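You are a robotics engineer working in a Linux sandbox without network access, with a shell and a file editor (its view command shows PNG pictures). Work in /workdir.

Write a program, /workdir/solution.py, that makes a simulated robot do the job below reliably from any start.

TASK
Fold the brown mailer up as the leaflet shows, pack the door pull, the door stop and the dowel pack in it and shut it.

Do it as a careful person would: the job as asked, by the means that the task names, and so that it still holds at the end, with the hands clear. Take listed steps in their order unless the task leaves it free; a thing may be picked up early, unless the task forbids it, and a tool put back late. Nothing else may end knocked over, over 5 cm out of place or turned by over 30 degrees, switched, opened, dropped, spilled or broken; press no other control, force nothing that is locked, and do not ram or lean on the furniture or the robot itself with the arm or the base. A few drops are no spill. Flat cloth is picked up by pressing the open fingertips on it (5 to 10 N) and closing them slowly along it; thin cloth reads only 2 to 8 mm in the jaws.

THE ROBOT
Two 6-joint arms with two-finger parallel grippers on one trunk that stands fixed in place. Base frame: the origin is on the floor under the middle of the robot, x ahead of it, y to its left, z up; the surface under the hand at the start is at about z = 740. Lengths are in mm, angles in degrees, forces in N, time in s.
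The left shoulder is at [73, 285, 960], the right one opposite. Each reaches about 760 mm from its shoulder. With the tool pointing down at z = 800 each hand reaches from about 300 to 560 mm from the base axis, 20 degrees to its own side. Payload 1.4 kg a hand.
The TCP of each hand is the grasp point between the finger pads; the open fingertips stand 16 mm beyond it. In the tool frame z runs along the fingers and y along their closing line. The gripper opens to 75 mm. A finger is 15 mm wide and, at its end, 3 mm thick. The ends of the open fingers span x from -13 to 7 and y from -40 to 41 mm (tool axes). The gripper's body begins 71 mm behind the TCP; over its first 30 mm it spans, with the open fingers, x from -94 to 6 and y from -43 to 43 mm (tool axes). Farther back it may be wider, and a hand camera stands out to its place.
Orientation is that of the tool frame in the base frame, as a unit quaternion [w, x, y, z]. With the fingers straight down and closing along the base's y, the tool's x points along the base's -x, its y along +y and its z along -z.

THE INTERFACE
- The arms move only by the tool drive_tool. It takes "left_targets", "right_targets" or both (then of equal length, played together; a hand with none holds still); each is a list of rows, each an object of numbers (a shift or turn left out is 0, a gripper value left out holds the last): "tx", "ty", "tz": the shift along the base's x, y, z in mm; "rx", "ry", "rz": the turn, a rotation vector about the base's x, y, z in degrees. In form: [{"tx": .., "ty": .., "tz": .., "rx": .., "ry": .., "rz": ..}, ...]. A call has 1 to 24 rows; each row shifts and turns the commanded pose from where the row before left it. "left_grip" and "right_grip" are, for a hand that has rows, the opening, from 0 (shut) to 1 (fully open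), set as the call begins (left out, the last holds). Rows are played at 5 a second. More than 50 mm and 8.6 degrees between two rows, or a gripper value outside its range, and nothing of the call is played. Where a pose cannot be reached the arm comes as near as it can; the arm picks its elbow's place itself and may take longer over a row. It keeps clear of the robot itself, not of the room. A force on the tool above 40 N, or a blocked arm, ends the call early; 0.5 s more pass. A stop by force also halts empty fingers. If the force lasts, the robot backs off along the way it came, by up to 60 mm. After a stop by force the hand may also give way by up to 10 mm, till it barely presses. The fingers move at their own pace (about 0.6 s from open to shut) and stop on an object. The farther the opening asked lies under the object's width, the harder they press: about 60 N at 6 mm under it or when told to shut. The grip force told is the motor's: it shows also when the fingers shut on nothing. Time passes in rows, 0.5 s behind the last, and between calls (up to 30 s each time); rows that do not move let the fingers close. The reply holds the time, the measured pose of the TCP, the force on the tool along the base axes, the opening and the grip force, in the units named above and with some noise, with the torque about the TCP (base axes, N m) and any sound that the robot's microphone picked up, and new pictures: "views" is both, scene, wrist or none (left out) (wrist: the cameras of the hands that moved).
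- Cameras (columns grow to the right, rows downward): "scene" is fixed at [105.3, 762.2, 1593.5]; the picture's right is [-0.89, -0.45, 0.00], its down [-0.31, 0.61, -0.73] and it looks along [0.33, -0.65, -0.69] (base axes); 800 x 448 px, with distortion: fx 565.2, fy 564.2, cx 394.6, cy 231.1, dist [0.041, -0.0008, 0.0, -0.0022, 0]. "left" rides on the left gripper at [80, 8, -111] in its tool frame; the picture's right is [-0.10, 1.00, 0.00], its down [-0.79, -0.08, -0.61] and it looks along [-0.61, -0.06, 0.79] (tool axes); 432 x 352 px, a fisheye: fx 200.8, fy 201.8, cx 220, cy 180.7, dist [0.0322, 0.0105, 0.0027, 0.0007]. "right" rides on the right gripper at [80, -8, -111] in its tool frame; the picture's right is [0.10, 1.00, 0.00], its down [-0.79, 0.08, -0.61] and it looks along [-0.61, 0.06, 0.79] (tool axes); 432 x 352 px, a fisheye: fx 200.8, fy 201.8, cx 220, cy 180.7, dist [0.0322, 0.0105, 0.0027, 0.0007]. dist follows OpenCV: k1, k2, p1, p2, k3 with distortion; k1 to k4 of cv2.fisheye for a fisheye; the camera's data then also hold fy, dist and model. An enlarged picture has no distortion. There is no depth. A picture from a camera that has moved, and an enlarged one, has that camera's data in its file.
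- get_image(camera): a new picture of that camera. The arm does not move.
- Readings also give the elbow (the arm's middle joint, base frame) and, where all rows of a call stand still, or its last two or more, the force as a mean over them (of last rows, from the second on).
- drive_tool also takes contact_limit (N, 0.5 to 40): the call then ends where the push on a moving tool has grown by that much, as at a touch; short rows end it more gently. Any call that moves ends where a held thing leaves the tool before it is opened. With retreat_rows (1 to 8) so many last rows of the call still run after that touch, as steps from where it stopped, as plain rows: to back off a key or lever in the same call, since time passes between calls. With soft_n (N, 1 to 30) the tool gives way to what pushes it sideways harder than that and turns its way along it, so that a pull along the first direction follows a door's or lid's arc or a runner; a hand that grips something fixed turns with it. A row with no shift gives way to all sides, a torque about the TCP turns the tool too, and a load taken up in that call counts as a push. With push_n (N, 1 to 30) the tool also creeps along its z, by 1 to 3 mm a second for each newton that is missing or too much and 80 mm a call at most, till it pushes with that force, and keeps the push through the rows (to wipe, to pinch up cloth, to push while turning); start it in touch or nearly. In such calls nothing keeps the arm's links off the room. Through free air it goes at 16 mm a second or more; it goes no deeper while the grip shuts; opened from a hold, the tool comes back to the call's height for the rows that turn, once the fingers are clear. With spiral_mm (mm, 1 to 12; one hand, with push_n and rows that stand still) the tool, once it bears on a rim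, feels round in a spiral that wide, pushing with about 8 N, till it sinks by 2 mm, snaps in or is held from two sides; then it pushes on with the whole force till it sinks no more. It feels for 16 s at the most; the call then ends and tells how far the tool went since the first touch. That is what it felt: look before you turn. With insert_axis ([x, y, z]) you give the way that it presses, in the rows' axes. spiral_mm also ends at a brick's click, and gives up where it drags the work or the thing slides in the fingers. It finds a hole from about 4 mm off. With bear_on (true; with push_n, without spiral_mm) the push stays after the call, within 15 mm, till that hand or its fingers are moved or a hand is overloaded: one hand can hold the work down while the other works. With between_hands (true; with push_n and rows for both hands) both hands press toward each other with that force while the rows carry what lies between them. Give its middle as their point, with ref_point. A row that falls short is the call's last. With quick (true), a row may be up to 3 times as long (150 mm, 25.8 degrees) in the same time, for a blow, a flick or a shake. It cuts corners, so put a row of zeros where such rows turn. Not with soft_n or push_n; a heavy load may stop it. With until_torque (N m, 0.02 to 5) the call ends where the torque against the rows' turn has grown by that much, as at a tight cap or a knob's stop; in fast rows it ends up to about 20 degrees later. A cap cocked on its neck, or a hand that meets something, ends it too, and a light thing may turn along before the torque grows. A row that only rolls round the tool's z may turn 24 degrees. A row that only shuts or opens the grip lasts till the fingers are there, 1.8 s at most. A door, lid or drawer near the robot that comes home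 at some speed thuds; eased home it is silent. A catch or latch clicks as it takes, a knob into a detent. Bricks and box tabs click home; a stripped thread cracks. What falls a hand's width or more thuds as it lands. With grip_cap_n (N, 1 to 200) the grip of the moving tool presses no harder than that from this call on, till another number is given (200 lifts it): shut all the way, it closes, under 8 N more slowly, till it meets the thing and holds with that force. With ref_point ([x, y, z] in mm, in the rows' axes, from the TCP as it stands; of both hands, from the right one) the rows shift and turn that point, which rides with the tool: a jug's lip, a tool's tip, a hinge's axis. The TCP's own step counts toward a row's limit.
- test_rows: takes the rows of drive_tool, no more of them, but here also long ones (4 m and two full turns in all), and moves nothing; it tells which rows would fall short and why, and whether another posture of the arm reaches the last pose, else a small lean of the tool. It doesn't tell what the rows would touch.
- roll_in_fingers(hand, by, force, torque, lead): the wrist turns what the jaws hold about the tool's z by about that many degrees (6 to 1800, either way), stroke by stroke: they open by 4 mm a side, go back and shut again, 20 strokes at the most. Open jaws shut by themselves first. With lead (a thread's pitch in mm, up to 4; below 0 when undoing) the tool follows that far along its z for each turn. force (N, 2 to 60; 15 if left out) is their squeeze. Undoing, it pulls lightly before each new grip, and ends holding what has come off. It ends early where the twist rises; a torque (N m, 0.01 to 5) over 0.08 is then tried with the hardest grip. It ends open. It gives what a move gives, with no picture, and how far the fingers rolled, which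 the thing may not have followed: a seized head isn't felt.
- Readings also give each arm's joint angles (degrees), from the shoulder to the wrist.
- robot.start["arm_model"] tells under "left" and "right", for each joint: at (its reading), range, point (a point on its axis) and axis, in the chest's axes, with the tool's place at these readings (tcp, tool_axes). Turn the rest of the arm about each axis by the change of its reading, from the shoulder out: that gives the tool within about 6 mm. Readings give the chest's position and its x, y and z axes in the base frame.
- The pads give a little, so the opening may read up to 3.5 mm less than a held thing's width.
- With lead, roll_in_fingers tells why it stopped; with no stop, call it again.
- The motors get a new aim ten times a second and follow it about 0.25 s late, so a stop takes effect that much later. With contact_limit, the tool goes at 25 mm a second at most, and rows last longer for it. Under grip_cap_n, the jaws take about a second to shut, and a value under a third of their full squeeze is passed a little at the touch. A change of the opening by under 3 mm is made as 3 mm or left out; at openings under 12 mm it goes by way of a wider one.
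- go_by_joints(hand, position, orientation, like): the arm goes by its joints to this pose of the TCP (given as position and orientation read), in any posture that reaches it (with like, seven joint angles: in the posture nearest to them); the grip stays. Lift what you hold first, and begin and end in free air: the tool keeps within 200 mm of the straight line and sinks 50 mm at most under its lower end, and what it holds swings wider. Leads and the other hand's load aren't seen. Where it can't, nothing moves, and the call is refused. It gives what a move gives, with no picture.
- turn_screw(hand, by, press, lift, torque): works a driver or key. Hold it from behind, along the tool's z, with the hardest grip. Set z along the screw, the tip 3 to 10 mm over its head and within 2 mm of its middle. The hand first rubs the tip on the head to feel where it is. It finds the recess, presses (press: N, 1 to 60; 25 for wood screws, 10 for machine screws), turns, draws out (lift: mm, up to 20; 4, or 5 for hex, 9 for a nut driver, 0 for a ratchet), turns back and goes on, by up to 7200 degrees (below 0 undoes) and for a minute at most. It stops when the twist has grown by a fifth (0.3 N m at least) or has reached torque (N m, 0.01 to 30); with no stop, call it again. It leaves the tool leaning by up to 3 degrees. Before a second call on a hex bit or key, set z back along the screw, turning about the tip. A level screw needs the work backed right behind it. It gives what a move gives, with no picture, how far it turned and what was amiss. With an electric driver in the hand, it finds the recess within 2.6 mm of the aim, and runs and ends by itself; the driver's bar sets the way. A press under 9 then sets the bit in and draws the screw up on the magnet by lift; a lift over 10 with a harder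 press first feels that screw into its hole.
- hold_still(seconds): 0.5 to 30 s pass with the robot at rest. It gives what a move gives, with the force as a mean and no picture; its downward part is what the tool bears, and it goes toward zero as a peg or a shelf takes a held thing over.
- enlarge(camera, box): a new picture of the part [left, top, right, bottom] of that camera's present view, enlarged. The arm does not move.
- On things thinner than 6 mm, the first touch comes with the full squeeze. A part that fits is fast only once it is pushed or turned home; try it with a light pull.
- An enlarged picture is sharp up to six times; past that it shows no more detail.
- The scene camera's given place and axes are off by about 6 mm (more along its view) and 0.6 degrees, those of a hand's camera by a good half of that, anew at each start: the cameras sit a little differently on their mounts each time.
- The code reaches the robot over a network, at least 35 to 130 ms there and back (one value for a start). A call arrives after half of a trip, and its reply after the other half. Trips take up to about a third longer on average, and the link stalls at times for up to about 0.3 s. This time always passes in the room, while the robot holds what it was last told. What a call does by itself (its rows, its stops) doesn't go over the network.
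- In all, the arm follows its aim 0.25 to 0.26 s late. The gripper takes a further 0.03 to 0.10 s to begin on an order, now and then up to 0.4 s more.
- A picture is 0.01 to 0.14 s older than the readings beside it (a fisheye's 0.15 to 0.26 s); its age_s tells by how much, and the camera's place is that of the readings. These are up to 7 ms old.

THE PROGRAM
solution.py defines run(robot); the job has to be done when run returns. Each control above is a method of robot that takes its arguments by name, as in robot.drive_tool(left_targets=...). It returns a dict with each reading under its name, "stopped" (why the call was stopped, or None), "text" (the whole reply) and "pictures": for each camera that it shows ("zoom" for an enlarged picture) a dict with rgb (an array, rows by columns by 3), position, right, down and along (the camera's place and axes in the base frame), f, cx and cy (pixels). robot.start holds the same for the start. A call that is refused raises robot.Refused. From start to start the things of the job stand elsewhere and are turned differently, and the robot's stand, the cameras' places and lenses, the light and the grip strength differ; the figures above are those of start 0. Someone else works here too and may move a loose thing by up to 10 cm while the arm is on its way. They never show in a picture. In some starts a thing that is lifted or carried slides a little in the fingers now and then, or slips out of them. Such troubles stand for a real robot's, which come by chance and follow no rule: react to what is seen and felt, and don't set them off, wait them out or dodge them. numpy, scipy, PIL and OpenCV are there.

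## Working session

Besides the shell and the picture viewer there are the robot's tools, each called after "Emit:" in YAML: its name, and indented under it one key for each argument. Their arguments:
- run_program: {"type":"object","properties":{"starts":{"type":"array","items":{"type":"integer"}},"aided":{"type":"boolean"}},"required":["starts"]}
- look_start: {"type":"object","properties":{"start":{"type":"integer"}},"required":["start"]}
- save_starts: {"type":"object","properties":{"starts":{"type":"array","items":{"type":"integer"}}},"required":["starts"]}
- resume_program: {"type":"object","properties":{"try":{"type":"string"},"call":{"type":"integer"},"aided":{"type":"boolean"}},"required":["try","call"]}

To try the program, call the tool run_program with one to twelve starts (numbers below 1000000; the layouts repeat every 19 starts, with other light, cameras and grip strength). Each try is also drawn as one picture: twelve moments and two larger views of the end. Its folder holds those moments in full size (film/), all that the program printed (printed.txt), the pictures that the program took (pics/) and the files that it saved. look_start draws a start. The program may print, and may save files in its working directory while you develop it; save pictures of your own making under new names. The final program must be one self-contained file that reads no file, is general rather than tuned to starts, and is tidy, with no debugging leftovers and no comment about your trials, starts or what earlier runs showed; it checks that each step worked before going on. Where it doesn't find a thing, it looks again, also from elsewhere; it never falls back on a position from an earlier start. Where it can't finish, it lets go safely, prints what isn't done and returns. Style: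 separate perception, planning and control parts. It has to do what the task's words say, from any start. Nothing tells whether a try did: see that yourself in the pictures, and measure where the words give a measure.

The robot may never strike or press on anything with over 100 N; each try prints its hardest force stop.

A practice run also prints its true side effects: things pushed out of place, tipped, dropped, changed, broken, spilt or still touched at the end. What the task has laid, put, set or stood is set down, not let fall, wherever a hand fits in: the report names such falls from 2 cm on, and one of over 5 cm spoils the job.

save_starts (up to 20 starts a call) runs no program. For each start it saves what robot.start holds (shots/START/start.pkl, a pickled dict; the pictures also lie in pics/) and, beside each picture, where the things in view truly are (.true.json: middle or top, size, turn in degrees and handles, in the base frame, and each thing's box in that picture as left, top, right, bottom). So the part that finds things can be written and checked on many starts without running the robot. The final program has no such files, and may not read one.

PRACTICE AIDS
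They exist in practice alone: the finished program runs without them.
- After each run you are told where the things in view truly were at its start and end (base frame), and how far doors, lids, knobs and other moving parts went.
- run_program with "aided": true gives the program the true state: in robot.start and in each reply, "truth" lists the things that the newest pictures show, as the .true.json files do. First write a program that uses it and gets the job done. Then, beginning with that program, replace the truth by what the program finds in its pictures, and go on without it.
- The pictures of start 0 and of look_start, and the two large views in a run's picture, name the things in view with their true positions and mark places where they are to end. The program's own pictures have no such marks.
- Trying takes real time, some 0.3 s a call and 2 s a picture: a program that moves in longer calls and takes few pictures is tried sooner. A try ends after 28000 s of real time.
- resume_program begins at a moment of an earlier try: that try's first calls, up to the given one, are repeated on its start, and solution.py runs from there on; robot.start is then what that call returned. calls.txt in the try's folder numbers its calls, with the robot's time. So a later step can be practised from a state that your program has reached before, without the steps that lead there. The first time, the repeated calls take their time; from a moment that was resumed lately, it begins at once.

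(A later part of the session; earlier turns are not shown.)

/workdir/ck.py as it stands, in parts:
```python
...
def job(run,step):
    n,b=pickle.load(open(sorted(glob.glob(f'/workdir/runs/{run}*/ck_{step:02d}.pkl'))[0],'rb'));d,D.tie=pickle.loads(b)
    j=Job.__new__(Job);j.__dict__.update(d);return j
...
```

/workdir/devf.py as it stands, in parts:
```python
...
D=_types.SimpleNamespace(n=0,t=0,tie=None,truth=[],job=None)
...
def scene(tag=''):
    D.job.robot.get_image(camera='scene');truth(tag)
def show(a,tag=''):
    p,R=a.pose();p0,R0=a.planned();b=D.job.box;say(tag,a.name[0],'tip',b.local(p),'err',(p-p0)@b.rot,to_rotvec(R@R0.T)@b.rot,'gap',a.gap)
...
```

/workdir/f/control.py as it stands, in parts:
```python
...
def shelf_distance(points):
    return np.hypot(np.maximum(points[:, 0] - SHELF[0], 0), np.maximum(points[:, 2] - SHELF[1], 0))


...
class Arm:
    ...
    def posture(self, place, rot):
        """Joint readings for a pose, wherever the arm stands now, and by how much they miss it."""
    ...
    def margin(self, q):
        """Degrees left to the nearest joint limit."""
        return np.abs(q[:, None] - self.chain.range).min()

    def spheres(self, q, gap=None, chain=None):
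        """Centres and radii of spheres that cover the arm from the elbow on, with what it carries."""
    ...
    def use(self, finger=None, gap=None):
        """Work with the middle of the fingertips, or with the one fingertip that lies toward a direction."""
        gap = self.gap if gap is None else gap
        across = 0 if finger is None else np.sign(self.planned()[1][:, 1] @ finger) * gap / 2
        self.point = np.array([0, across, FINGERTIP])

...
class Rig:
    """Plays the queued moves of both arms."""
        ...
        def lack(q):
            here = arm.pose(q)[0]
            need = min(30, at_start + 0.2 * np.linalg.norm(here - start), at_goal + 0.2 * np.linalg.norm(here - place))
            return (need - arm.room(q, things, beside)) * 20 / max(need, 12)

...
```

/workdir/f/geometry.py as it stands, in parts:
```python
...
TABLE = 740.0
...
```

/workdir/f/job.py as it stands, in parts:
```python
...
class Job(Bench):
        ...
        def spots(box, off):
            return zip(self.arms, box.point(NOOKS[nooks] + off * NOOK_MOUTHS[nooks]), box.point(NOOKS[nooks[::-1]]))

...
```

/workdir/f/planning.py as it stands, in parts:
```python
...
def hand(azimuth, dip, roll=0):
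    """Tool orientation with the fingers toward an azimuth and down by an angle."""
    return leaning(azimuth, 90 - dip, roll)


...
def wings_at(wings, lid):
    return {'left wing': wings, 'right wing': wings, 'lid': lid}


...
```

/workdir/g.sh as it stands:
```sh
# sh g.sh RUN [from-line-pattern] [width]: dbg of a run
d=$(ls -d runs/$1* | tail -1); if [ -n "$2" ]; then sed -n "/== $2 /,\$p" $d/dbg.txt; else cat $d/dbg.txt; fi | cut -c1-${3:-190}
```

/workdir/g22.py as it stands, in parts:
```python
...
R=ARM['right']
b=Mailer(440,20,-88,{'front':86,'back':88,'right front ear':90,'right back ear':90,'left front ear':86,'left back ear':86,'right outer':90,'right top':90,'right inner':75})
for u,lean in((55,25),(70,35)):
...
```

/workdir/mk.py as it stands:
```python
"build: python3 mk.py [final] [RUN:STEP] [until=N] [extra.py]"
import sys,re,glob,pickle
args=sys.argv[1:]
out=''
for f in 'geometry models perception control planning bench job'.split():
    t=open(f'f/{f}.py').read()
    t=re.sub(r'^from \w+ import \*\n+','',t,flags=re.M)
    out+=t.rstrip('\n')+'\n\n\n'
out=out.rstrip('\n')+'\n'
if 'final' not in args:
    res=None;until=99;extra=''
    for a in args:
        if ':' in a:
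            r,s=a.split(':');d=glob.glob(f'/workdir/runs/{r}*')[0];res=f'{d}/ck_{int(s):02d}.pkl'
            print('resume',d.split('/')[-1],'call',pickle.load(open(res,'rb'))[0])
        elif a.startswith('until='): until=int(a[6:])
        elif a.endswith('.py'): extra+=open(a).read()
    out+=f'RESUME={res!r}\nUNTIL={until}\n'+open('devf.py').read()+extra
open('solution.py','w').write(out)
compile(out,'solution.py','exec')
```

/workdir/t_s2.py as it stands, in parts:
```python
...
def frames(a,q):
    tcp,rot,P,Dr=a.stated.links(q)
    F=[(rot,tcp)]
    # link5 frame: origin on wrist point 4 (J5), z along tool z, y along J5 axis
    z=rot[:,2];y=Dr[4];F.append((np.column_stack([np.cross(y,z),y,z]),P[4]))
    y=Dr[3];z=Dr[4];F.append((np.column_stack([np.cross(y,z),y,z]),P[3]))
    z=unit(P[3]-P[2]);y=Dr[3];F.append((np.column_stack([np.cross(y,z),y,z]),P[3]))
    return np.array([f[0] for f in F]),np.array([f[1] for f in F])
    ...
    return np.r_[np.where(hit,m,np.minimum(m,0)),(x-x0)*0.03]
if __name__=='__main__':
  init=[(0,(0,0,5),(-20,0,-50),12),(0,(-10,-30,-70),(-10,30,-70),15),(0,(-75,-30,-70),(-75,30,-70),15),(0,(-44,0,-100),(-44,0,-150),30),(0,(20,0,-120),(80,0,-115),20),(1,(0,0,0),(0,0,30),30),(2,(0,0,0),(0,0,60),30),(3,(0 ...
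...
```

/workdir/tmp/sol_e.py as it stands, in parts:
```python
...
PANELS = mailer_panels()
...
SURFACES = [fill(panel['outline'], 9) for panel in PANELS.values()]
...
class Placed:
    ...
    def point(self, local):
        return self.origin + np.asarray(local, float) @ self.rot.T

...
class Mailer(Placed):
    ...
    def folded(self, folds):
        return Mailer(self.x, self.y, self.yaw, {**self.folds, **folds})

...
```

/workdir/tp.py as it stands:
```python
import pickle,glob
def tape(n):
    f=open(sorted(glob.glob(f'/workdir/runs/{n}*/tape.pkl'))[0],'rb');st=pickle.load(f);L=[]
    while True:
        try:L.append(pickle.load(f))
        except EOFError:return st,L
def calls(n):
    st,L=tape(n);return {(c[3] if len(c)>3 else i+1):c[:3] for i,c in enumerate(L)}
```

```bash
cd /workdir; cat f/models.py; cat ck.py; cat pv.py
```

```text
from geometry import *


def mailer_panels():
    """Outline, hinge and parent of each panel, in the plane of the flat blank: u across, v toward the lid."""
    panels = {}

    def add(name, parent, pivot, axis, outline):
        panels[name] = dict(parent=parent, pivot=np.array([*pivot, 0.0]), axis=np.array([*axis, 0.0]),
                            outline=np.array(outline, float))

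    def both(half):
        return half + [(-u, v) for u, v in half[::-1]]

    add('base', None, (0, 64), (-1, 0), both([(108.3, -64), (108.3, 64)]))
    add('front', 'base', (0, -64), (-1, 0),
        both([(0.1, -126), (6, -127.5), (10, -132), (11, -136.5), (105.3, -136.5), (105.3, -64)]))
    add('back', 'base', (0, 64), (1, 0), both([(105.3, 64), (105.3, 137)]))
    add('lid', 'back', (0, 137), (1, 0), both([(97.3, 137), (97.3, 261.4)]))
    add('tuck', 'lid', (0, 261.4), (1, 0),
        both([(93, 261.4), (93, 306), (91.3, 314.4), (86.6, 321.6), (79.4, 326.3), (71, 328)]))
    flaps = [
        ('front ear', 'front', 105,
         [(105, -135), (140, -132.5), (165, -119.3), (165, -71), (161, -67.3), (105, -67.3)]),
        ('back ear', 'back', 105, [(105, 67.3), (161, 67.3), (165, 71), (165, 119.3), (140, 132.5), (105, 135)]),
        ('outer', 'base', 108.3, [(108.3, -65.2), (181.3, -65.2), (181.3, 65.2), (108.3, 65.2)]),
        ('top', 'outer', 181.3, [(181.3, -61.3), (188.1, -61.2), (188.1, 61.2), (181.3, 61.3)]),
        ('inner', 'top', 188.1, [(188.1, -61.2), (259.7, -58.2), (259.7, 58.2), (188.1, 61.2)]),
        ('wing', 'lid', 97.1, [(97.1, 139), (107, 140), (118, 144), (129, 151), (141, 162), (152, 175.5),
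                               (162, 191), (162, 231), (97.1, 254)])]
    for side, s in (('right', 1), ('left', -1)):
        for name, parent, u, outline in flaps:
            parent = parent if parent in panels else f'{side} {parent}'
            add(f'{side} {name}', parent, (s * u, 0), (0, -s), [(s * a, b) for a, b in outline][::s])
    return panels


def inside(outline, points):
    """Which points lie in a polygon."""
    x, y = points[..., 0, None], points[..., 1, None]
    a, b = outline, np.roll(outline, -1, 0)
    lean = (b[:, 0] - a[:, 0]) / (b[:, 1] - a[:, 1] + 1e-12)
    return (((a[:, 1] > y) != (b[:, 1] > y)) & (x < a[:, 0] + lean * (y - a[:, 1]))).sum(-1) % 2 == 1


def fill(outline, step):
    """Points that cover a polygon and its rim."""
    low, high = outline.min(0), outline.max(0)
    grid = np.stack(np.meshgrid(*[np.arange(a + step / 2, b, step) for a, b in zip(low, high)]), -1).reshape(-1, 2)
    rim = [np.linspace(a, b, 1 + int(np.linalg.norm(b - a) / step), endpoint=False)
           for a, b in zip(outline, np.roll(outline, -1, 0))]
    points = np.vstack([grid[inside(outline, grid)], *rim])
    return np.c_[points, np.zeros(len(points))]


def rim_samples():
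    """Points along the rim of every panel: the panel's number, the point and the way out of the panel."""
    samples = []
    for number, panel in enumerate(PANELS.values()):
        for a, b in zip(panel['outline'], np.roll(panel['outline'], -1, 0)):
            count = round(np.linalg.norm(b - a) / 6.5)
            samples += [(number, [*(a + (i + 0.5) / count * (b - a)), 0], unit([b[1] - a[1], a[0] - b[0], 0]))
                        for i in range(count)]
    return [np.array(column) for column in zip(*samples)]


def panel_raster():
    """The number of the panel at each square millimetre of the blank, or -1."""
    raster = np.full((2 * RASTER, 2 * RASTER), -1, np.int8)
    for number, panel in enumerate(PANELS.values()):
        cv2.fillPoly(raster, [np.round(panel['outline'][:, ::-1] + RASTER).astype(np.int32)], number)
    return raster


def panel_at(points):
    i, j = np.moveaxis(np.clip(np.round(points[..., :2]) + RASTER, 0, 2 * RASTER - 1).astype(int), -1, 0)
    return PANEL_RASTER[i, j]


CARD = 3.0
RASTER = 340
PANELS = mailer_panels()
PANEL_RASTER = panel_raster()
SURFACES = [fill(panel['outline'], 9) for panel in PANELS.values()]
RIM_PANEL, RIM_POINT, RIM_OUT = rim_samples()
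BLANK_RIM = (panel_at(RIM_POINT + 2 * RIM_OUT) < 0) & (panel_at(RIM_POINT + 5 * RIM_OUT) < 0)


class Placed:
    """Something that lies level, at a place and a yaw."""

    def __init__(self, x, y, yaw, floor=TABLE):
        self.x, self.y, self.yaw = x, y, yaw
        self.rot = turn(UP, yaw)
        self.origin = np.array([x, y, floor])

    def point(self, local):
        return self.origin + np.asarray(local, float) @ self.rot.T

    def local(self, point):
        return (np.asarray(point, float) - self.origin) @ self.rot


class Mailer(Placed):
    """Where the mailer lies and how far each crease is folded; the base's own angle tips it up at the front."""

    def __init__(self, x, y, yaw, folds=None):
        super().__init__(x, y, yaw)
        self.folds = {**dict.fromkeys(PANELS, 0.0), **(folds or {})}

    def folded(self, folds):
        return Mailer(self.x, self.y, self.yaw, {**self.folds, **folds})

    def at(self, x, y, yaw):
        return Mailer(x, y, yaw, self.folds)

    def toward(self, goal, part):
        """The state that lies part of the way from this one to another."""
        folds = {name: angle + part * (goal.folds[name] - angle) for name, angle in self.folds.items()}
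        x, y, _ = self.origin + part * (goal.origin - self.origin)
        return Mailer(x, y, self.yaw + part * wrap(goal.yaw - self.yaw), folds)

    def apart(self, other):
        """How far the rim of the base lies from that of another."""
        return np.linalg.norm(self.origin - other.origin) + 2 * abs(wrap(self.yaw - other.yaw))

    @cached_property
    def frames(self):
        """Rotation and shift that take each panel's mid-plane from the flat blank into the room."""
        frames = {}
        for name, panel in PANELS.items():
            rot, shift = frames.get(panel['parent'], (self.rot, self.origin + UP * CARD / 2))
            fold = turn(panel['axis'], self.folds[name])
            frames[name] = rot @ fold, shift + rot @ (panel['pivot'] - fold @ panel['pivot'])
        return frames

    @cached_property
    def stacked(self):
        return [np.array(column) for column in zip(*self.frames.values())]

    def on(self, name, u, v, off=0.0):
        """Place of a point of the flat blank that rides with a panel, off its outer face, and the panel's axes."""
        rot, shift = self.frames[name]
        return rot @ [u, v, -off] + shift, rot

    def carried(self, numbers, points):
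        """Places of points of the flat blank that ride with the panels of these numbers."""
        rots, shifts = self.stacked
        return np.einsum('nij,nj->ni', rots[numbers], points) + shifts[numbers]

    def faces(self):
        return [panel['outline'] @ rot.T[:2] + shift
                for panel, (rot, shift) in zip(PANELS.values(), self.frames.values())]

    def cloud(self):
        return np.vstack([surface @ rot.T + shift for surface, (rot, shift) in zip(SURFACES, self.frames.values())])

    def cast(self, eye, points):
        """Distance from an eye to the first panel on its way to each point, or infinity, and that panel's number."""
        rots, shifts = self.stacked
        rays = (points - eye) / np.linalg.norm(points - eye, axis=1)[:, None]
        start, ways = np.einsum('pi,pij->pj', eye - shifts, rots)[:, None], rays @ rots
        distance = -start[..., 2] / (ways[..., 2] + 1e-9)
        hit = (panel_at(start + distance[..., None] * ways) == np.arange(len(rots))[:, None]) & (distance > 0)
        distance = np.where(hit, distance, np.inf)
        return distance.min(0), distance.argmin(0)


WARES = {
    'door pull': dict(profile=[(-65, 17), (-65, -17), (-45, -17), (-39, 4), (39, 4), (45, -17), (65, -17), (65, 17)],
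                      thickness=16, grip=(0, 10.5), width=13, twist=0, squeeze=35, lies=(0, 1, 3),
                      tint=(0.12, 0.1)),
    'door stop': dict(profile=[(-55, 15), (-55, -15), (55, -15), (55, -12)],
                      thickness=17, grip=(-16, -4.8), width=21, twist=-7, squeeze=25, lies=(0, 1, 2),
                      tint=(-0.1, 0.15)),
    'dowel pack': dict(profile=[(-40, 22.5), (-40, -22.5), (40, -22.5), (40, 22.5)],
                       thickness=16, grip=(0, 0), width=45, twist=0, squeeze=7, lies=(0, 1),
                       tint=(-0.5, 0.24))}


class Ware(Placed):
    """A thing to be packed: a prism, rolled about its length by so many quarter turns."""

    def __init__(self, name, x, y, yaw, lie=0, floor=TABLE):
        super().__init__(x, y, yaw, floor)
        kind, roll = WARES[name], turn(U, 90 * lie)
        self.name, self.lie, self.squeeze = name, lie, kind['squeeze']
        ends = np.array([[(u, v, s * kind['thickness'] / 2) for u, v in kind['profile']] for s in (-1, 1)]) @ roll.T
        self.corners = ends - UP * ends[..., 2].min()
        self.height = self.corners[..., 2].max()
        self.grip = roll @ [*kind['grip'], 0] * [1, 1, 0]
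        self.width = kind['thickness'] if lie % 2 else kind['width']
        self.twist = kind['twist'] * cos(90 * lie)

    def at(self, x, y, yaw, floor=TABLE):
        return Ware(self.name, x, y, yaw, self.lie, floor)

    def faces(self):
        near, far = self.point(self.corners)
        return [near, far, *np.stack([near, np.roll(near, -1, 0), np.roll(far, -1, 0), far], 1)]

    def cloud(self):
        low, high = self.corners.min((0, 1)), self.corners.max((0, 1))
        footprint = np.array([low[:2], (high[0], low[1]), high[:2], (low[0], high[1])])
        return self.point(fill(footprint, 10) + UP * self.height)
"load a checkpoint offline"
import sys,glob,pickle,types
g={'__name__':'x'};exec(compile(open('/workdir/solution.py').read(),'s','exec'),g);globals().update({k:v for k,v in g.items() if k!='__name__'})
def job(run,step):
    n,b=pickle.load(open(sorted(glob.glob(f'/workdir/runs/{run}*/ck_{step:02d}.pkl'))[0],'rb'));d,D.tie=pickle.loads(b)
    j=Job.__new__(Job);j.__dict__.update(d);return j
from tp import calls
def view_at(j,L,n):
    m=n
    while 'left_position' not in L[m][2]:m-=1
    for a in j.arms:a.read(L[m][2]);a.sense=np.zeros(6);a.played()
    name=L[n][1]['camera'];a=getattr(j,name);D.truth=L[n][2].get('truth',[])
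    return j.cameras[a].view(L[n][2]['pictures'][name],j.other(a))
"montage of the pictures of given calls: python3 pv.py RUN cols scale call..."
import sys,cv2
from tp import calls
from mont import mont
L=calls(sys.argv[1]);ims=[];lab=[]
for n in sys.argv[4:]:
    for k,p in L[int(n)][2]['pictures'].items():ims.append(p['rgb'][...,::-1].copy());lab.append(f'{n} {k}')
mont(ims,int(sys.argv[2]),'tmp/m.png',float(sys.argv[3]),lab)
```

```bash
cd /workdir; cat > e1.py <<'E'
_go=Rig.go
def _go2(s,*a,**k):
    n=max(len(x.queue) for x in s.arms)
    if D.i==9 and n>8 and s.left.queue and len(s.right.queue)==0 and s.left.force.any()==False and getattr(D,'held',0):
        q=s.left.queue
        for i in range(0,len(q),3):
            s.left.queue=q[i:i+3];_go(s,still=1);scene(f'part {i}');show(s.left);show(s.right)
        D.held=0
        return
    _go(s,*a,**k)
    if D.i==9 and n:
        if s.left.force[2]<-10: D.held=1
        if getattr(D,'held',0): scene('after');show(s.left);show(s.right)
Rig.go=_go2
MAXSET=0
E
python3 mk.py 091_start28:8 until=8 e1.py
```

```text
resume 091_start28 call 195
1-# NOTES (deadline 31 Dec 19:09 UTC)
2:Leaflet: 1 flat; 2 front+back walls up; 3 four ears in; 4 outer side walls up; 5 inner walls rolled over, tabs in slots; 6 lid wings + tuck flap folded; 7 lid shut (wings, tuck INSIDE).
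3-shots/N = saved starts 0..18 (all layouts). mont.py: montage (python3 mont.py cols scale out files...)
4-Dev files: kin.py (FK/IK, exact vs readings), geo.py (project, topview, start(s), truth(s)), dev.py (Bot helper), model.py (hinged mailer), build.py (concats files -> solution.py). Program cwd = runs/NNN_startS (log.pkl saved there).
5-Facts: commanded pose persists between calls; after contact_limit stop cmd = on row's line as far as tool got. Arm ~0.75N/mm, friction deadband 5-10mm. Table near edge x=160..320 (axis aligned, 715 deep), leaflet y 0..550, x>=edge+380. Arm bases (60,+-300); tool-down reach r<=470.
--
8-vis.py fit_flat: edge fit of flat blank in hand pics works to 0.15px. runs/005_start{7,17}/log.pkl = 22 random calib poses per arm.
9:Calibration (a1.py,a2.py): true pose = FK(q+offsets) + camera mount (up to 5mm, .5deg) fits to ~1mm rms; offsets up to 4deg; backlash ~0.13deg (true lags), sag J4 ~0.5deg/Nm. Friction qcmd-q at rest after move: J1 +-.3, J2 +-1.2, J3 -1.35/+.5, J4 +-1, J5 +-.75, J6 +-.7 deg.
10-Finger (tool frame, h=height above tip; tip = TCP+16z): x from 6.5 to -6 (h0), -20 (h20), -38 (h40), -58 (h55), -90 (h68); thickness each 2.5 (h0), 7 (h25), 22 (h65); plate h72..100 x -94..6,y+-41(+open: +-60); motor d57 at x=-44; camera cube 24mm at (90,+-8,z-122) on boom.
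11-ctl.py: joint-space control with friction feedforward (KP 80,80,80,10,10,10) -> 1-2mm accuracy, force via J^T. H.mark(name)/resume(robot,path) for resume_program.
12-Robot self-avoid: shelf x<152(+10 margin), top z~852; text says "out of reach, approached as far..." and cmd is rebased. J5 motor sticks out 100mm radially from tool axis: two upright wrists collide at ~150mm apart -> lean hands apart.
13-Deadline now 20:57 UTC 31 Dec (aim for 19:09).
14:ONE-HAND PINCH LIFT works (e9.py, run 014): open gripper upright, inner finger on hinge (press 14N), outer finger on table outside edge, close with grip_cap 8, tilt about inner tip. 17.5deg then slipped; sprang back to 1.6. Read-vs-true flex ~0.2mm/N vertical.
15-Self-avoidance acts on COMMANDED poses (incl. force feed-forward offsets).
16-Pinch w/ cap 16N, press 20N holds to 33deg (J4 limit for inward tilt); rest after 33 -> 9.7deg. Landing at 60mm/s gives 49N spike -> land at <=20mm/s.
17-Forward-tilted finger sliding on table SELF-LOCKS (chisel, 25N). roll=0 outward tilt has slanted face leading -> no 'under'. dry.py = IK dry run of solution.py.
--
--
56-Run 079: hand-over by far-edge tuck face grip (y9 tuck_grip) WORKS (079:292 = R holds tuck, lid 37, L clear). V-squeeze over front wall tips the box.
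57:Run 080: folding tuck by far-edge grip with NO holder lifts the whole box. Holder = other fingertip on the LID's BACK (pure position stop). Then V-grip at l~36,a~56 (needs mu>=.55).
58:--- context 10: switch to SIDE GRIP plan (frictionless-safe): R far-edge grip carries lid to 80 + re-yaws box; L side-grips tuck (camera toward tuck tip); R fingertip on lid's back; L folds to wing-edge stop (~109), carry to 68 (g40.py, z1.py)
59-Run 081/082: side grip holds; wrist is soft (0.16N/mm) -> Arm.stiffen() integral trim works. 'arm was blocked' stop at offset ~80mm with force <~6N. Avoid direction reversals of the holder (friction lead flips). Possibly wing-edge stop at a=101 with depth 12.
60-*** Run 083 (z1.py): CLOSING WORKS (side grip dl-13,r41,depth8 -> tuck 109; lid 66; fingertip press 3N -> lid 91 stays). All physical steps now demonstrated. 01:50 UTC
61:(actual time 01:10.) DESIGN: hand-camera survey -> free-table map; A* slide plan; park items by grip (press-drag if far); pack on floor: pull back, pack one end v=-12, stop other end wide end out, slanted tip in front; tilt ~18.
62---- context 11: survey runs 084 (0-11), 085 (12-18): survey.pkl + tape; 12 starts x 150 sim s = 3 min real
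```

Emit:
resume_program:
  try: "091_start28"
  call: 195
  aided: true

```text
start 28: the program ran to its end; ended at 507 s after 35 calls; force stops 0; side effects: none; picture: runs/092_start28/film.png
truly, at the start (base frame, mm): brown mailer middle [402.0, 36.0, 741.0], turned 24.0 degrees; door pull middle [512.0, 413.0, 748.0], turned -178.0 degrees; brown mailer inside top [400.0, 40.0, 743.0], turned 24.0 degrees; door stop middle [385.0, -252.0, 748.0], turned -24.0 degrees; dowel pack middle [632.0, -178.0, 748.0], turned -175.0 degrees; brown mailer left front ear middle [320.0, -109.0, 741.0], turned to -0.0 degrees (shut 90.0, open 0.0); brown mailer left outer wall middle [269.0, -23.0, 741.0], turned to -0.0 degrees (shut 90.0, open 0.0); brown mailer left wall top middle [233.0, -39.0, 741.0], turned to 0.0 degrees (shut 90.0, open 0.0); brown mailer left inner wall middle [197.0, -55.0, 741.0], turned to 0.0 degrees (shut 90.0, open 0.0); brown mailer front wall middle [443.0, -55.0, 741.0], turned to 0.0 degrees (shut 90.0, open 0.0); brown mailer lid middle [320.0, 218.0, 741.0], turned to -0.0 degrees (shut 90.0, open 0.0); brown mailer back wall middle [361.0, 128.0, 741.0], turned to -0.0 degrees (shut 90.0, open 0.0); brown mailer left lid wing middle [207.0, 168.0, 741.0], turned to 0.0 degrees (shut 90.0, open 0.0); brown mailer left back ear middle [239.0, 72.0, 741.0], turned to 0.0 degrees (shut 90.0, open 0.0); brown mailer tuck flap middle [282.0, 305.0, 741.0], turned to -0.0 degrees (shut 90.0, open 0.0); brown mailer right lid wing middle [434.0, 269.0, 741.0], turned to 0.0 degrees (shut 90.0, open 0.0)
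truly, at the end (base frame, mm): brown mailer middle [384.0, 76.0, 742.0], turned -167.0 degrees; door pull middle [512.0, 413.0, 748.0], turned -178.0 degrees; brown mailer inside top [385.0, 73.0, 743.0], turned -167.0 degrees; door stop middle [250.0, -504.0, 748.0], turned 78.0 degrees; dowel pack middle [394.0, -546.0, 748.0], turned 144.0 degrees; brown mailer left front ear middle [493.0, 199.0, 759.0], turned to 0.0 degrees (shut 90.0, open 0.0); brown mailer tuck flap middle [429.0, -115.0, 930.0], turned to 0.2 degrees (shut 90.0, open 0.0); brown mailer left outer wall middle [525.0, 109.0, 742.0], turned to 0.0 degrees (shut 90.0, open 0.0); brown mailer left wall top middle [564.0, 119.0, 742.0], turned to 0.1 degrees (shut 90.0, open 0.0); brown mailer right lid wing middle [296.0, -91.0, 852.0], turned to -1.5 degrees (shut 90.0, open 0.0); brown mailer lid middle [417.0, -62.0, 852.0], turned to 0.2 degrees (shut 90.0, open 0.0); brown mailer left inner wall middle [602.0, 127.0, 742.0], turned to -0.0 degrees (shut 90.0, open 0.0); brown mailer front wall middle [362.0, 169.0, 759.0], turned to 29.6 degrees (shut 90.0, open 0.0); brown mailer left back ear middle [534.0, 25.0, 770.0], turned to 0.0 degrees (shut 90.0, open 0.0); brown mailer back wall middle [404.0, -7.0, 771.0], turned to 54.6 degrees (shut 90.0, open 0.0); brown mailer left lid wing middle [538.0, -34.0, 852.0], turned to 0.0 degrees (shut 90.0, open 0.0)
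truly, parts that move: brown mailer left front ear turns from 90 (shut) to 0 (open) degrees: -0 at the start, -0 to 0.1 on the way, 0 at the end; brown mailer left outer wall turns from 90 (shut) to 0 (open) degrees: -0 at the start, -0 to -0 on the way, 0 at the end; brown mailer left wall top turns from 90 (shut) to 0 (open) degrees: 0 at the start, 0 to 0.1 on the way, 0.1 at the end; brown mailer left inner wall turns from 90 (shut) to 0 (open) degrees: 0 at the start, 0 to 0 on the way, -0 at the end; brown mailer front wall turns from 90 (shut) to 0 (open) degrees: 0 at the start, 0 to 61.5 on the way, 29.6 at the end; brown mailer lid turns from 90 (shut) to 0 (open) degrees: -0 at the start, -1.2 to 3.9 on the way, 0.2 at the end; brown mailer back wall turns from 90 (shut) to 0 (open) degrees: -0 at the start, -0 to 121.8 on the way, 54.6 at the end; brown mailer left lid wing turns from 90 (shut) to 0 (open) degrees: 0 at the start, 0 to 0 on the way, 0 at the end
```

```bash
cd /workdir; sh g.sh 092 | cut -c1-170
```

```text
[195] == 8 fold the back wall up  t=0 cpu=0
[199] see back/381 base+back/247 q 0.97 399 -53 -133 d [1.2 0.7] 0.2 front=28(32) back=20(20) Rbe=17 Lbe=6(0)
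[201] after TRUE 400 -52 -132.7 tilt 0 back=20 front=30
[201]  l tip [ -4.6 -34.5  -1.5] err [ 3.4 -2.5 -4.5] [-1.  -0.5 -0.1] gap 0.0
[201]  r tip [135.6 268.4 173.1] err [ 1.   1.2 -2.3] [-0.2 -0.3 -0.2] gap 0.5
[203] see q 0.92 402 -57 -132 d [2.7 5.2] 0.5 front=28(30) back=21(20) Rbe=17(0) Lbe=4(0)
[206] after TRUE 400 -52 -132.7 tilt 0 back=121 front=30
[206]  l tip [ -6.5 -39.1  -1.6] err [ 3.3 -2.7 -4.6] [-1.1 -0.4 -0.1] gap 0.0
[206]  r tip [58.9 36.5 48.4] err [ 1.6 -0.   1.4] [-0.6  0.3 -0. ] gap 0.3
[208] part 0 TRUE 400 -52 -132.7 tilt 0 back=122 front=30
[208]  l tip [ -6.7 -35.9   4.4] err [241.3  56.1 -68.6] [0.1 0.5 0.3] gap 0.0
[208]  r tip [59.  36.1 48.3] err [ 1.7 -0.3  1.3] [-0.6  0.1 -0.2] gap 0.3
[210] part 3 TRUE 369 16 -160.7 tilt 0 back=58 front=30
[210]  l tip [ -5.5 -75.6  54. ] err [242.5  16.4 -19. ] [ 0.5 -0.2 -0.2] gap 0.0
[210]  r tip [61.3 29.5 46.9] err [ 4.  -7.  -0.1] [-1.3 -0.8  0.2] gap 0.5
[212] part 6 TRUE 369 16 -160.7 tilt 0 back=58 front=30
[212]  l tip [-74.  -97.5  53. ] err [174.   -5.5 -20. ] [-0.4 -0.3  0.6] gap 0.0
[212]  r tip [61.6 29.4 46.9] err [ 4.3 -7.1 -0.1] [-1.2 -0.9  0.2] gap 0.5
[214] part 9 TRUE 369 16 -160.7 tilt 0 back=58 front=30
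[214]  l tip [-137.8 -118.3   54.3] err [110.2 -26.3 -18.7] [-0.2 -0.4  0.5] gap 0.0
[214]  r tip [61.6 29.2 46.8] err [ 4.3 -7.2 -0.2] [-1.2 -0.9  0.2] gap 0.5
[216] part 12 TRUE 369 16 -160.7 tilt 0 back=58 front=30
[216]  l tip [-195.2 -107.6   62.6] err [ 52.8 -15.6 -10.4] [0.7 0.  0.3] gap 0.0
[216]  r tip [62.  29.1 46.8] err [ 4.6 -7.3 -0.2] [-1.2 -0.9  0.2] gap 0.5
[218] part 15 TRUE 369 16 -160.7 tilt 0 back=58
[218]  l tip [-249.6  -90.2   75.6] err [-1.6  1.8  2.6] [0.5 0.1 0.5] gap 0.0
[218]  r tip [62.1 29.  46.8] err [ 4.7 -7.4 -0.2] [-1.3 -0.9  0.4] gap 0.5
[229] see back/233 Lbe/2 Rbe/16 q 0.07 0.62 0.69 0.07 373 90 -163 d [ 4.9 -8.8] 2.9 front=20(30) back=52(55) Lbe=4(0)
[229] SETBACK the back wall did not stay up ['fold_back_wall:2369']
[229]  l tip [-153.5  -55.1   74.9] err [-3.   1.1  1.9] [0.2 0.1 0.2] gap 0.0
[229]  r tip [ 64.6 196.2 213.6] err [-0.8  1.9  0.5] [ 0.1  0.  -0.3] gap 0.5
[230]  TRUE 380 83 -165.7 tilt 0 back=55 front=30
[230]    true door pull [499.9 422.9 748. ] yaw -178.0 tilt 0
[230]    true door stop [ 258.8 -499.8  748. ] yaw 78.0 tilt 0
[230]    true dowel pack [ 403.7 -538.5  748. ] yaw 144.0 tilt 0
[230] cut short
```

View /workdir/runs/092_start28/film.png

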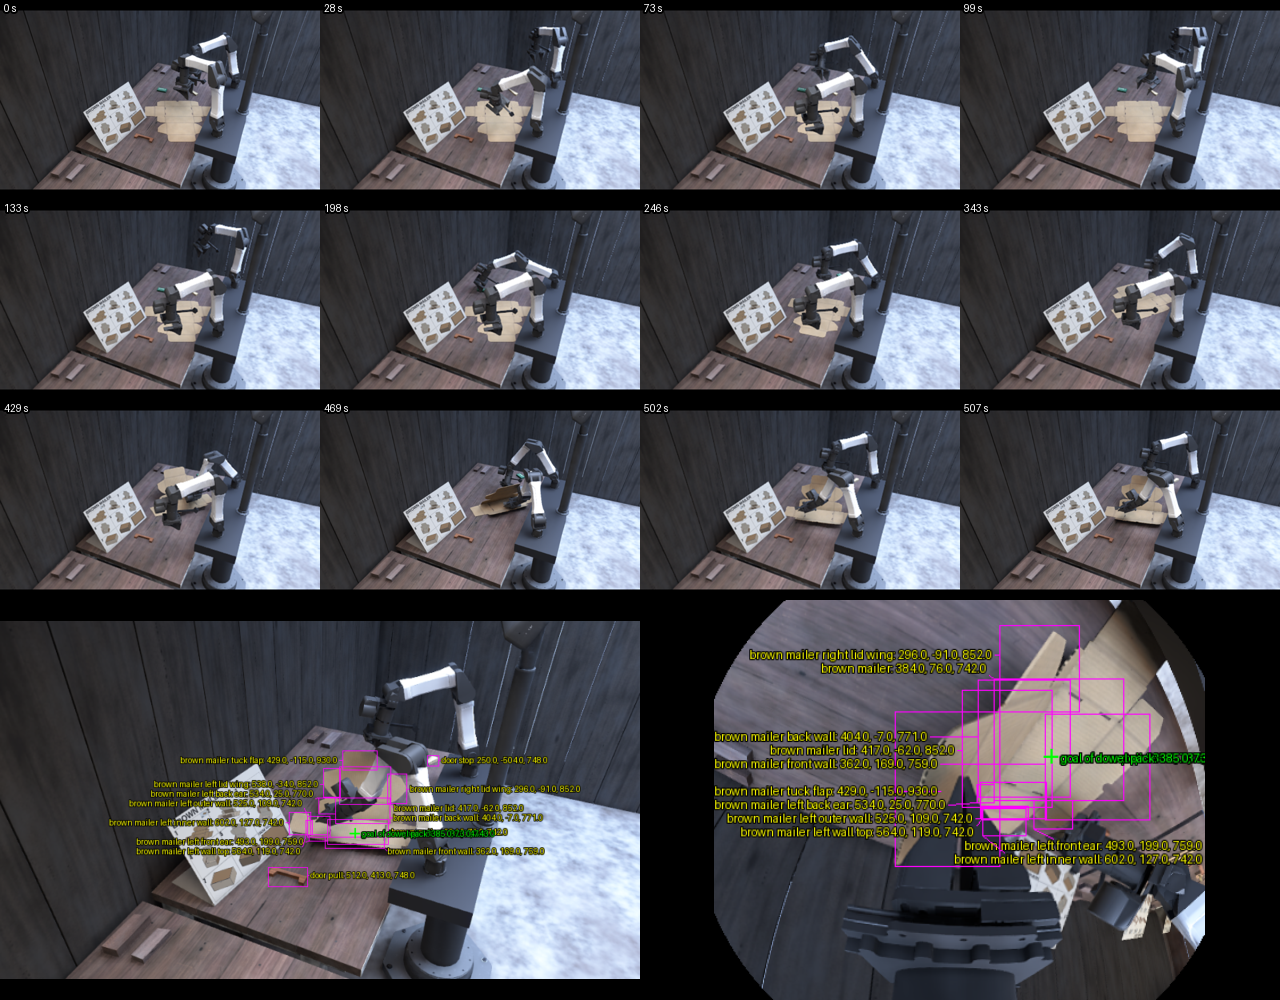

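```bash
cd /workdir; cat > t_h.py <<'E'
from ck import *
from scipy.optimize import differential_evolution
js=[job(f'091_start{s}',8) for s in (28,35,25,19)]
for j in js: print(j.box.x,j.box.y,j.box.yaw,[round(x) for x in (j.layout.spots['walls'].x,j.layout.spots['walls'].y,j.layout.spots['walls'].yaw)])
names=list(PANELS)
def part(box,ns): return np.vstack([SURFACES[names.index(n)]@box.frames[n][0].T+box.frames[n][1] for n in ns])
def ev(j,p,pr=False):
    u,v,az,dip,roll=p;box=j.box.folded({k:0 for k in PANELS}).folded({'front':31});a=j.left;a.use()
    q,miss=a.posture(box.point((u,v,3)),box.rot@hand(az,dip,roll))
    pts,sz=a.spheres(q,0)
    fr=(cKDTree(part(box,['front','left front ear','right front ear'])).query(pts)[0]-sz).min()
    far=np.linalg.norm(pts-box.point((u,v,3)),axis=1)>40
    tb=(pts[far,2]-TABLE-sz[far]).min()
    ang=110
    for ang in np.arange(110,160,1.):
        b=box.folded({'back':ang})
        if (cKDTree(part(b,['back','lid','tuck','left wing','right wing','left back ear'])).query(pts)[0]-sz).min()<0:break
    sh=(shelf_distance(pts)-sz).min()
    if pr:print(f'miss {miss:.1f} margin {a.margin(q):.0f} front {fr:.0f} table {tb:.0f} shelf {sh:.0f} angle {ang}')
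    return -ang+2*miss+2*lack(8,a.margin(q))+lack(-2,fr)+lack(10,tb)+lack(20,sh)
for j in js:ev(j,(-8,-32,108,45,100),True)
for ulim in (-15,-50):
  r=differential_evolution(lambda p:ev(js[0],p),[(ulim,20),(-52,-20),(20,150),(25,60),(-120,120)],maxiter=12,popsize=8,seed=1,polish=False)
  print(r.x,r.fun)
  for j in js:ev(j,r.x,True)
E
time python3 t_h.py
```

```text
400.92691255883364 -53.14602175683034 -132.612967186065 [400, -55, -136]
481.87685097394126 -83.12669004139202 217.31720095507094 [475, -85, -142]
379.14312727267105 -33.67193488956237 -124.17036879157959 [385, -40, -130]
411.2297110891813 -58.92399814815132 -135.80716592153613 [400, -55, -136]
miss 0.0 margin 34 front -2 table 14 shelf 43 angle 124.0
miss 0.0 margin 29 front -2 table 14 shelf 106 angle 124.0
miss 0.0 margin 38 front -2 table 14 shelf 21 angle 125.0
miss 0.0 margin 34 front -2 table 14 shelf 50 angle 124.0
[-11.5 -46.4  57.5  45.8 -99.2] -138.02218936486156
miss 0.0 margin 38 front -3 table 15 shelf 81 angle 139.0
miss 0.0 margin 49 front -3 table 15 shelf 181 angle 136.0
miss 0.0 margin 29 front -3 table 15 shelf 46 angle 124.0
miss 0.0 margin 43 front -3 table 15 shelf 97 angle 139.0
[-36.7 -41.2  66.8  46.1 -97.8] -141.31331178101516
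miss 0.0 margin 35 front -3 table 15 shelf 93 angle 142.0
miss 0.0 margin 53 front -3 table 15 shelf 193 angle 142.0
miss 0.0 margin 26 front -3 table 15 shelf 58 angle 142.0
miss 0.0 margin 40 front -3 table 15 shelf 109 angle 142.0
real	0m16.224s
user	0m16.250s
sys	0m0.088s
```

```bash
cd /workdir; cat > t_h.py <<'E'
from ck import *
from scipy.optimize import differential_evolution
js=[job(f'091_start{s}',8) for s in (28,35,25,19)]
names=list(PANELS)
def part(box,ns): return np.vstack([SURFACES[names.index(n)]@box.frames[n][0].T+box.frames[n][1] for n in ns])
def ev(j,p,pr=False):
    u,v,az,dip,roll=p;box=j.box.folded({k:0 for k in PANELS}).folded({'front':31});a=j.left;a.use()
    q,miss=a.posture(box.point((u,v,3)),box.rot@hand(az,dip,roll))
    pts,sz=a.spheres(q,0)
    fr=(cKDTree(part(box,['front','left front ear','right front ear'])).query(pts)[0]-sz).min()
    far=np.linalg.norm(pts-box.point((u,v,3)),axis=1)>40
    tb=(pts[far,2]-TABLE-sz[far]).min()
    def cl(b,ns):return (cKDTree(part(b,ns)).query(pts)[0]-sz).min()
    ns=['lid','tuck','left wing','right wing']
    for ang in np.arange(112,153,2.):
        if cl(box.folded({'back':ang}),ns)<0:break
    for bend in np.arange(60,-1,-2.):
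        if cl(box.folded({'back':151,'lid':-bend}),ns)<0:break
    sh=(shelf_distance(pts)-sz).min()
    if pr:
        b=box.folded({'back':151,'lid':-bend})
        print(f'miss {miss:.1f} margin {a.margin(q):.0f} front {fr:.0f} table {tb:.0f} shelf {sh:.0f} angle {ang} bend {bend}',[round(cl(b,[n])) for n in ns+['back','left back ear']])
    return bend-ang/5+2*miss+2*lack(8,a.margin(q))+lack(-2,fr)+lack(10,tb)+lack(20,sh)
if __name__=='__main__':
 for j in js:ev(j,(-8,-32,108,45,100),True)
 for ulim,vlim in ((-20,-42),(-40,-42),(-60,-45)):
  r=differential_evolution(lambda p:ev(js[0],p)+ev(js[2],p),[(ulim,0),(vlim,-20),(20,130),(30,60),(-120,120)],maxiter=14,popsize=8,seed=1,polish=False)
  print(r.x,r.fun)
  for j in js:ev(j,r.x,True)
E
time python3 t_h.py
```

```text
miss 0.0 margin 34 front -2 table 14 shelf 43 angle 124.0 bend 38.0 [12, -4, 80, 18, 41, 102]
miss 0.0 margin 29 front -2 table 14 shelf 106 angle 124.0 bend 38.0 [15, -5, 80, 22, 41, 102]
miss 0.0 margin 38 front -2 table 14 shelf 21 angle 126.0 bend 36.0 [9, -4, 76, 14, 41, 102]
miss 0.0 margin 34 front -2 table 14 shelf 50 angle 124.0 bend 38.0 [13, -5, 80, 20, 41, 102]
[ -18.7  -40.4   61.6   34.4 -104. ] -9.120285141878384
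miss 0.0 margin 31 front -11 table -2 shelf 83 angle 150.0 bend 4.0 [0, 7, 0, 87, 47, 50]
miss 0.0 margin 42 front -11 table -2 shelf 184 angle 150.0 bend 4.0 [0, 2, 0, 87, 47, 50]
miss 0.0 margin 23 front -11 table -2 shelf 46 angle 150.0 bend 4.0 [0, 7, 0, 87, 47, 50]
miss 0.0 margin 36 front -11 table -2 shelf 99 angle 150.0 bend 4.0 [0, 7, 0, 87, 47, 50]
[ -37.2  -41.6   68.6   41.2 -103.9] -26.227502704711494
miss 0.0 margin 31 front -12 table 10 shelf 92 angle 148.0 bend 6.0 [-2, 4, -1, 79, 48, 56]
miss 0.0 margin 50 front -12 table 10 shelf 192 angle 148.0 bend 6.0 [-2, 4, -1, 79, 48, 56]
miss 0.0 margin 22 front -12 table 10 shelf 57 angle 148.0 bend 6.0 [-2, 4, -1, 79, 48, 56]
miss 0.0 margin 35 front -12 table 10 shelf 108 angle 148.0 bend 6.0 [-2, 4, -1, 79, 48, 56]
[-48.9 -41.2  72.2  36.4 -99.9] -32.629069330472134
miss 0.0 margin 28 front -9 table 6 shelf 91 angle 150.0 bend 2.0 [-2, 8, -2, 88, 48, 58]
miss 0.0 margin 49 front -9 table 6 shelf 193 angle 150.0 bend 2.0 [-2, 8, -2, 88, 48, 58]
miss 0.0 margin 19 front -9 table 6 shelf 54 angle 150.0 bend 2.0 [-2, 8, -2, 88, 48, 58]
miss 0.0 margin 32 front -9 table 6 shelf 107 angle 150.0 bend 2.0 [-2, 8, -2, 88, 48, 58]
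real	0m54.466s
user	0m54.531s
sys	0m0.056s
```

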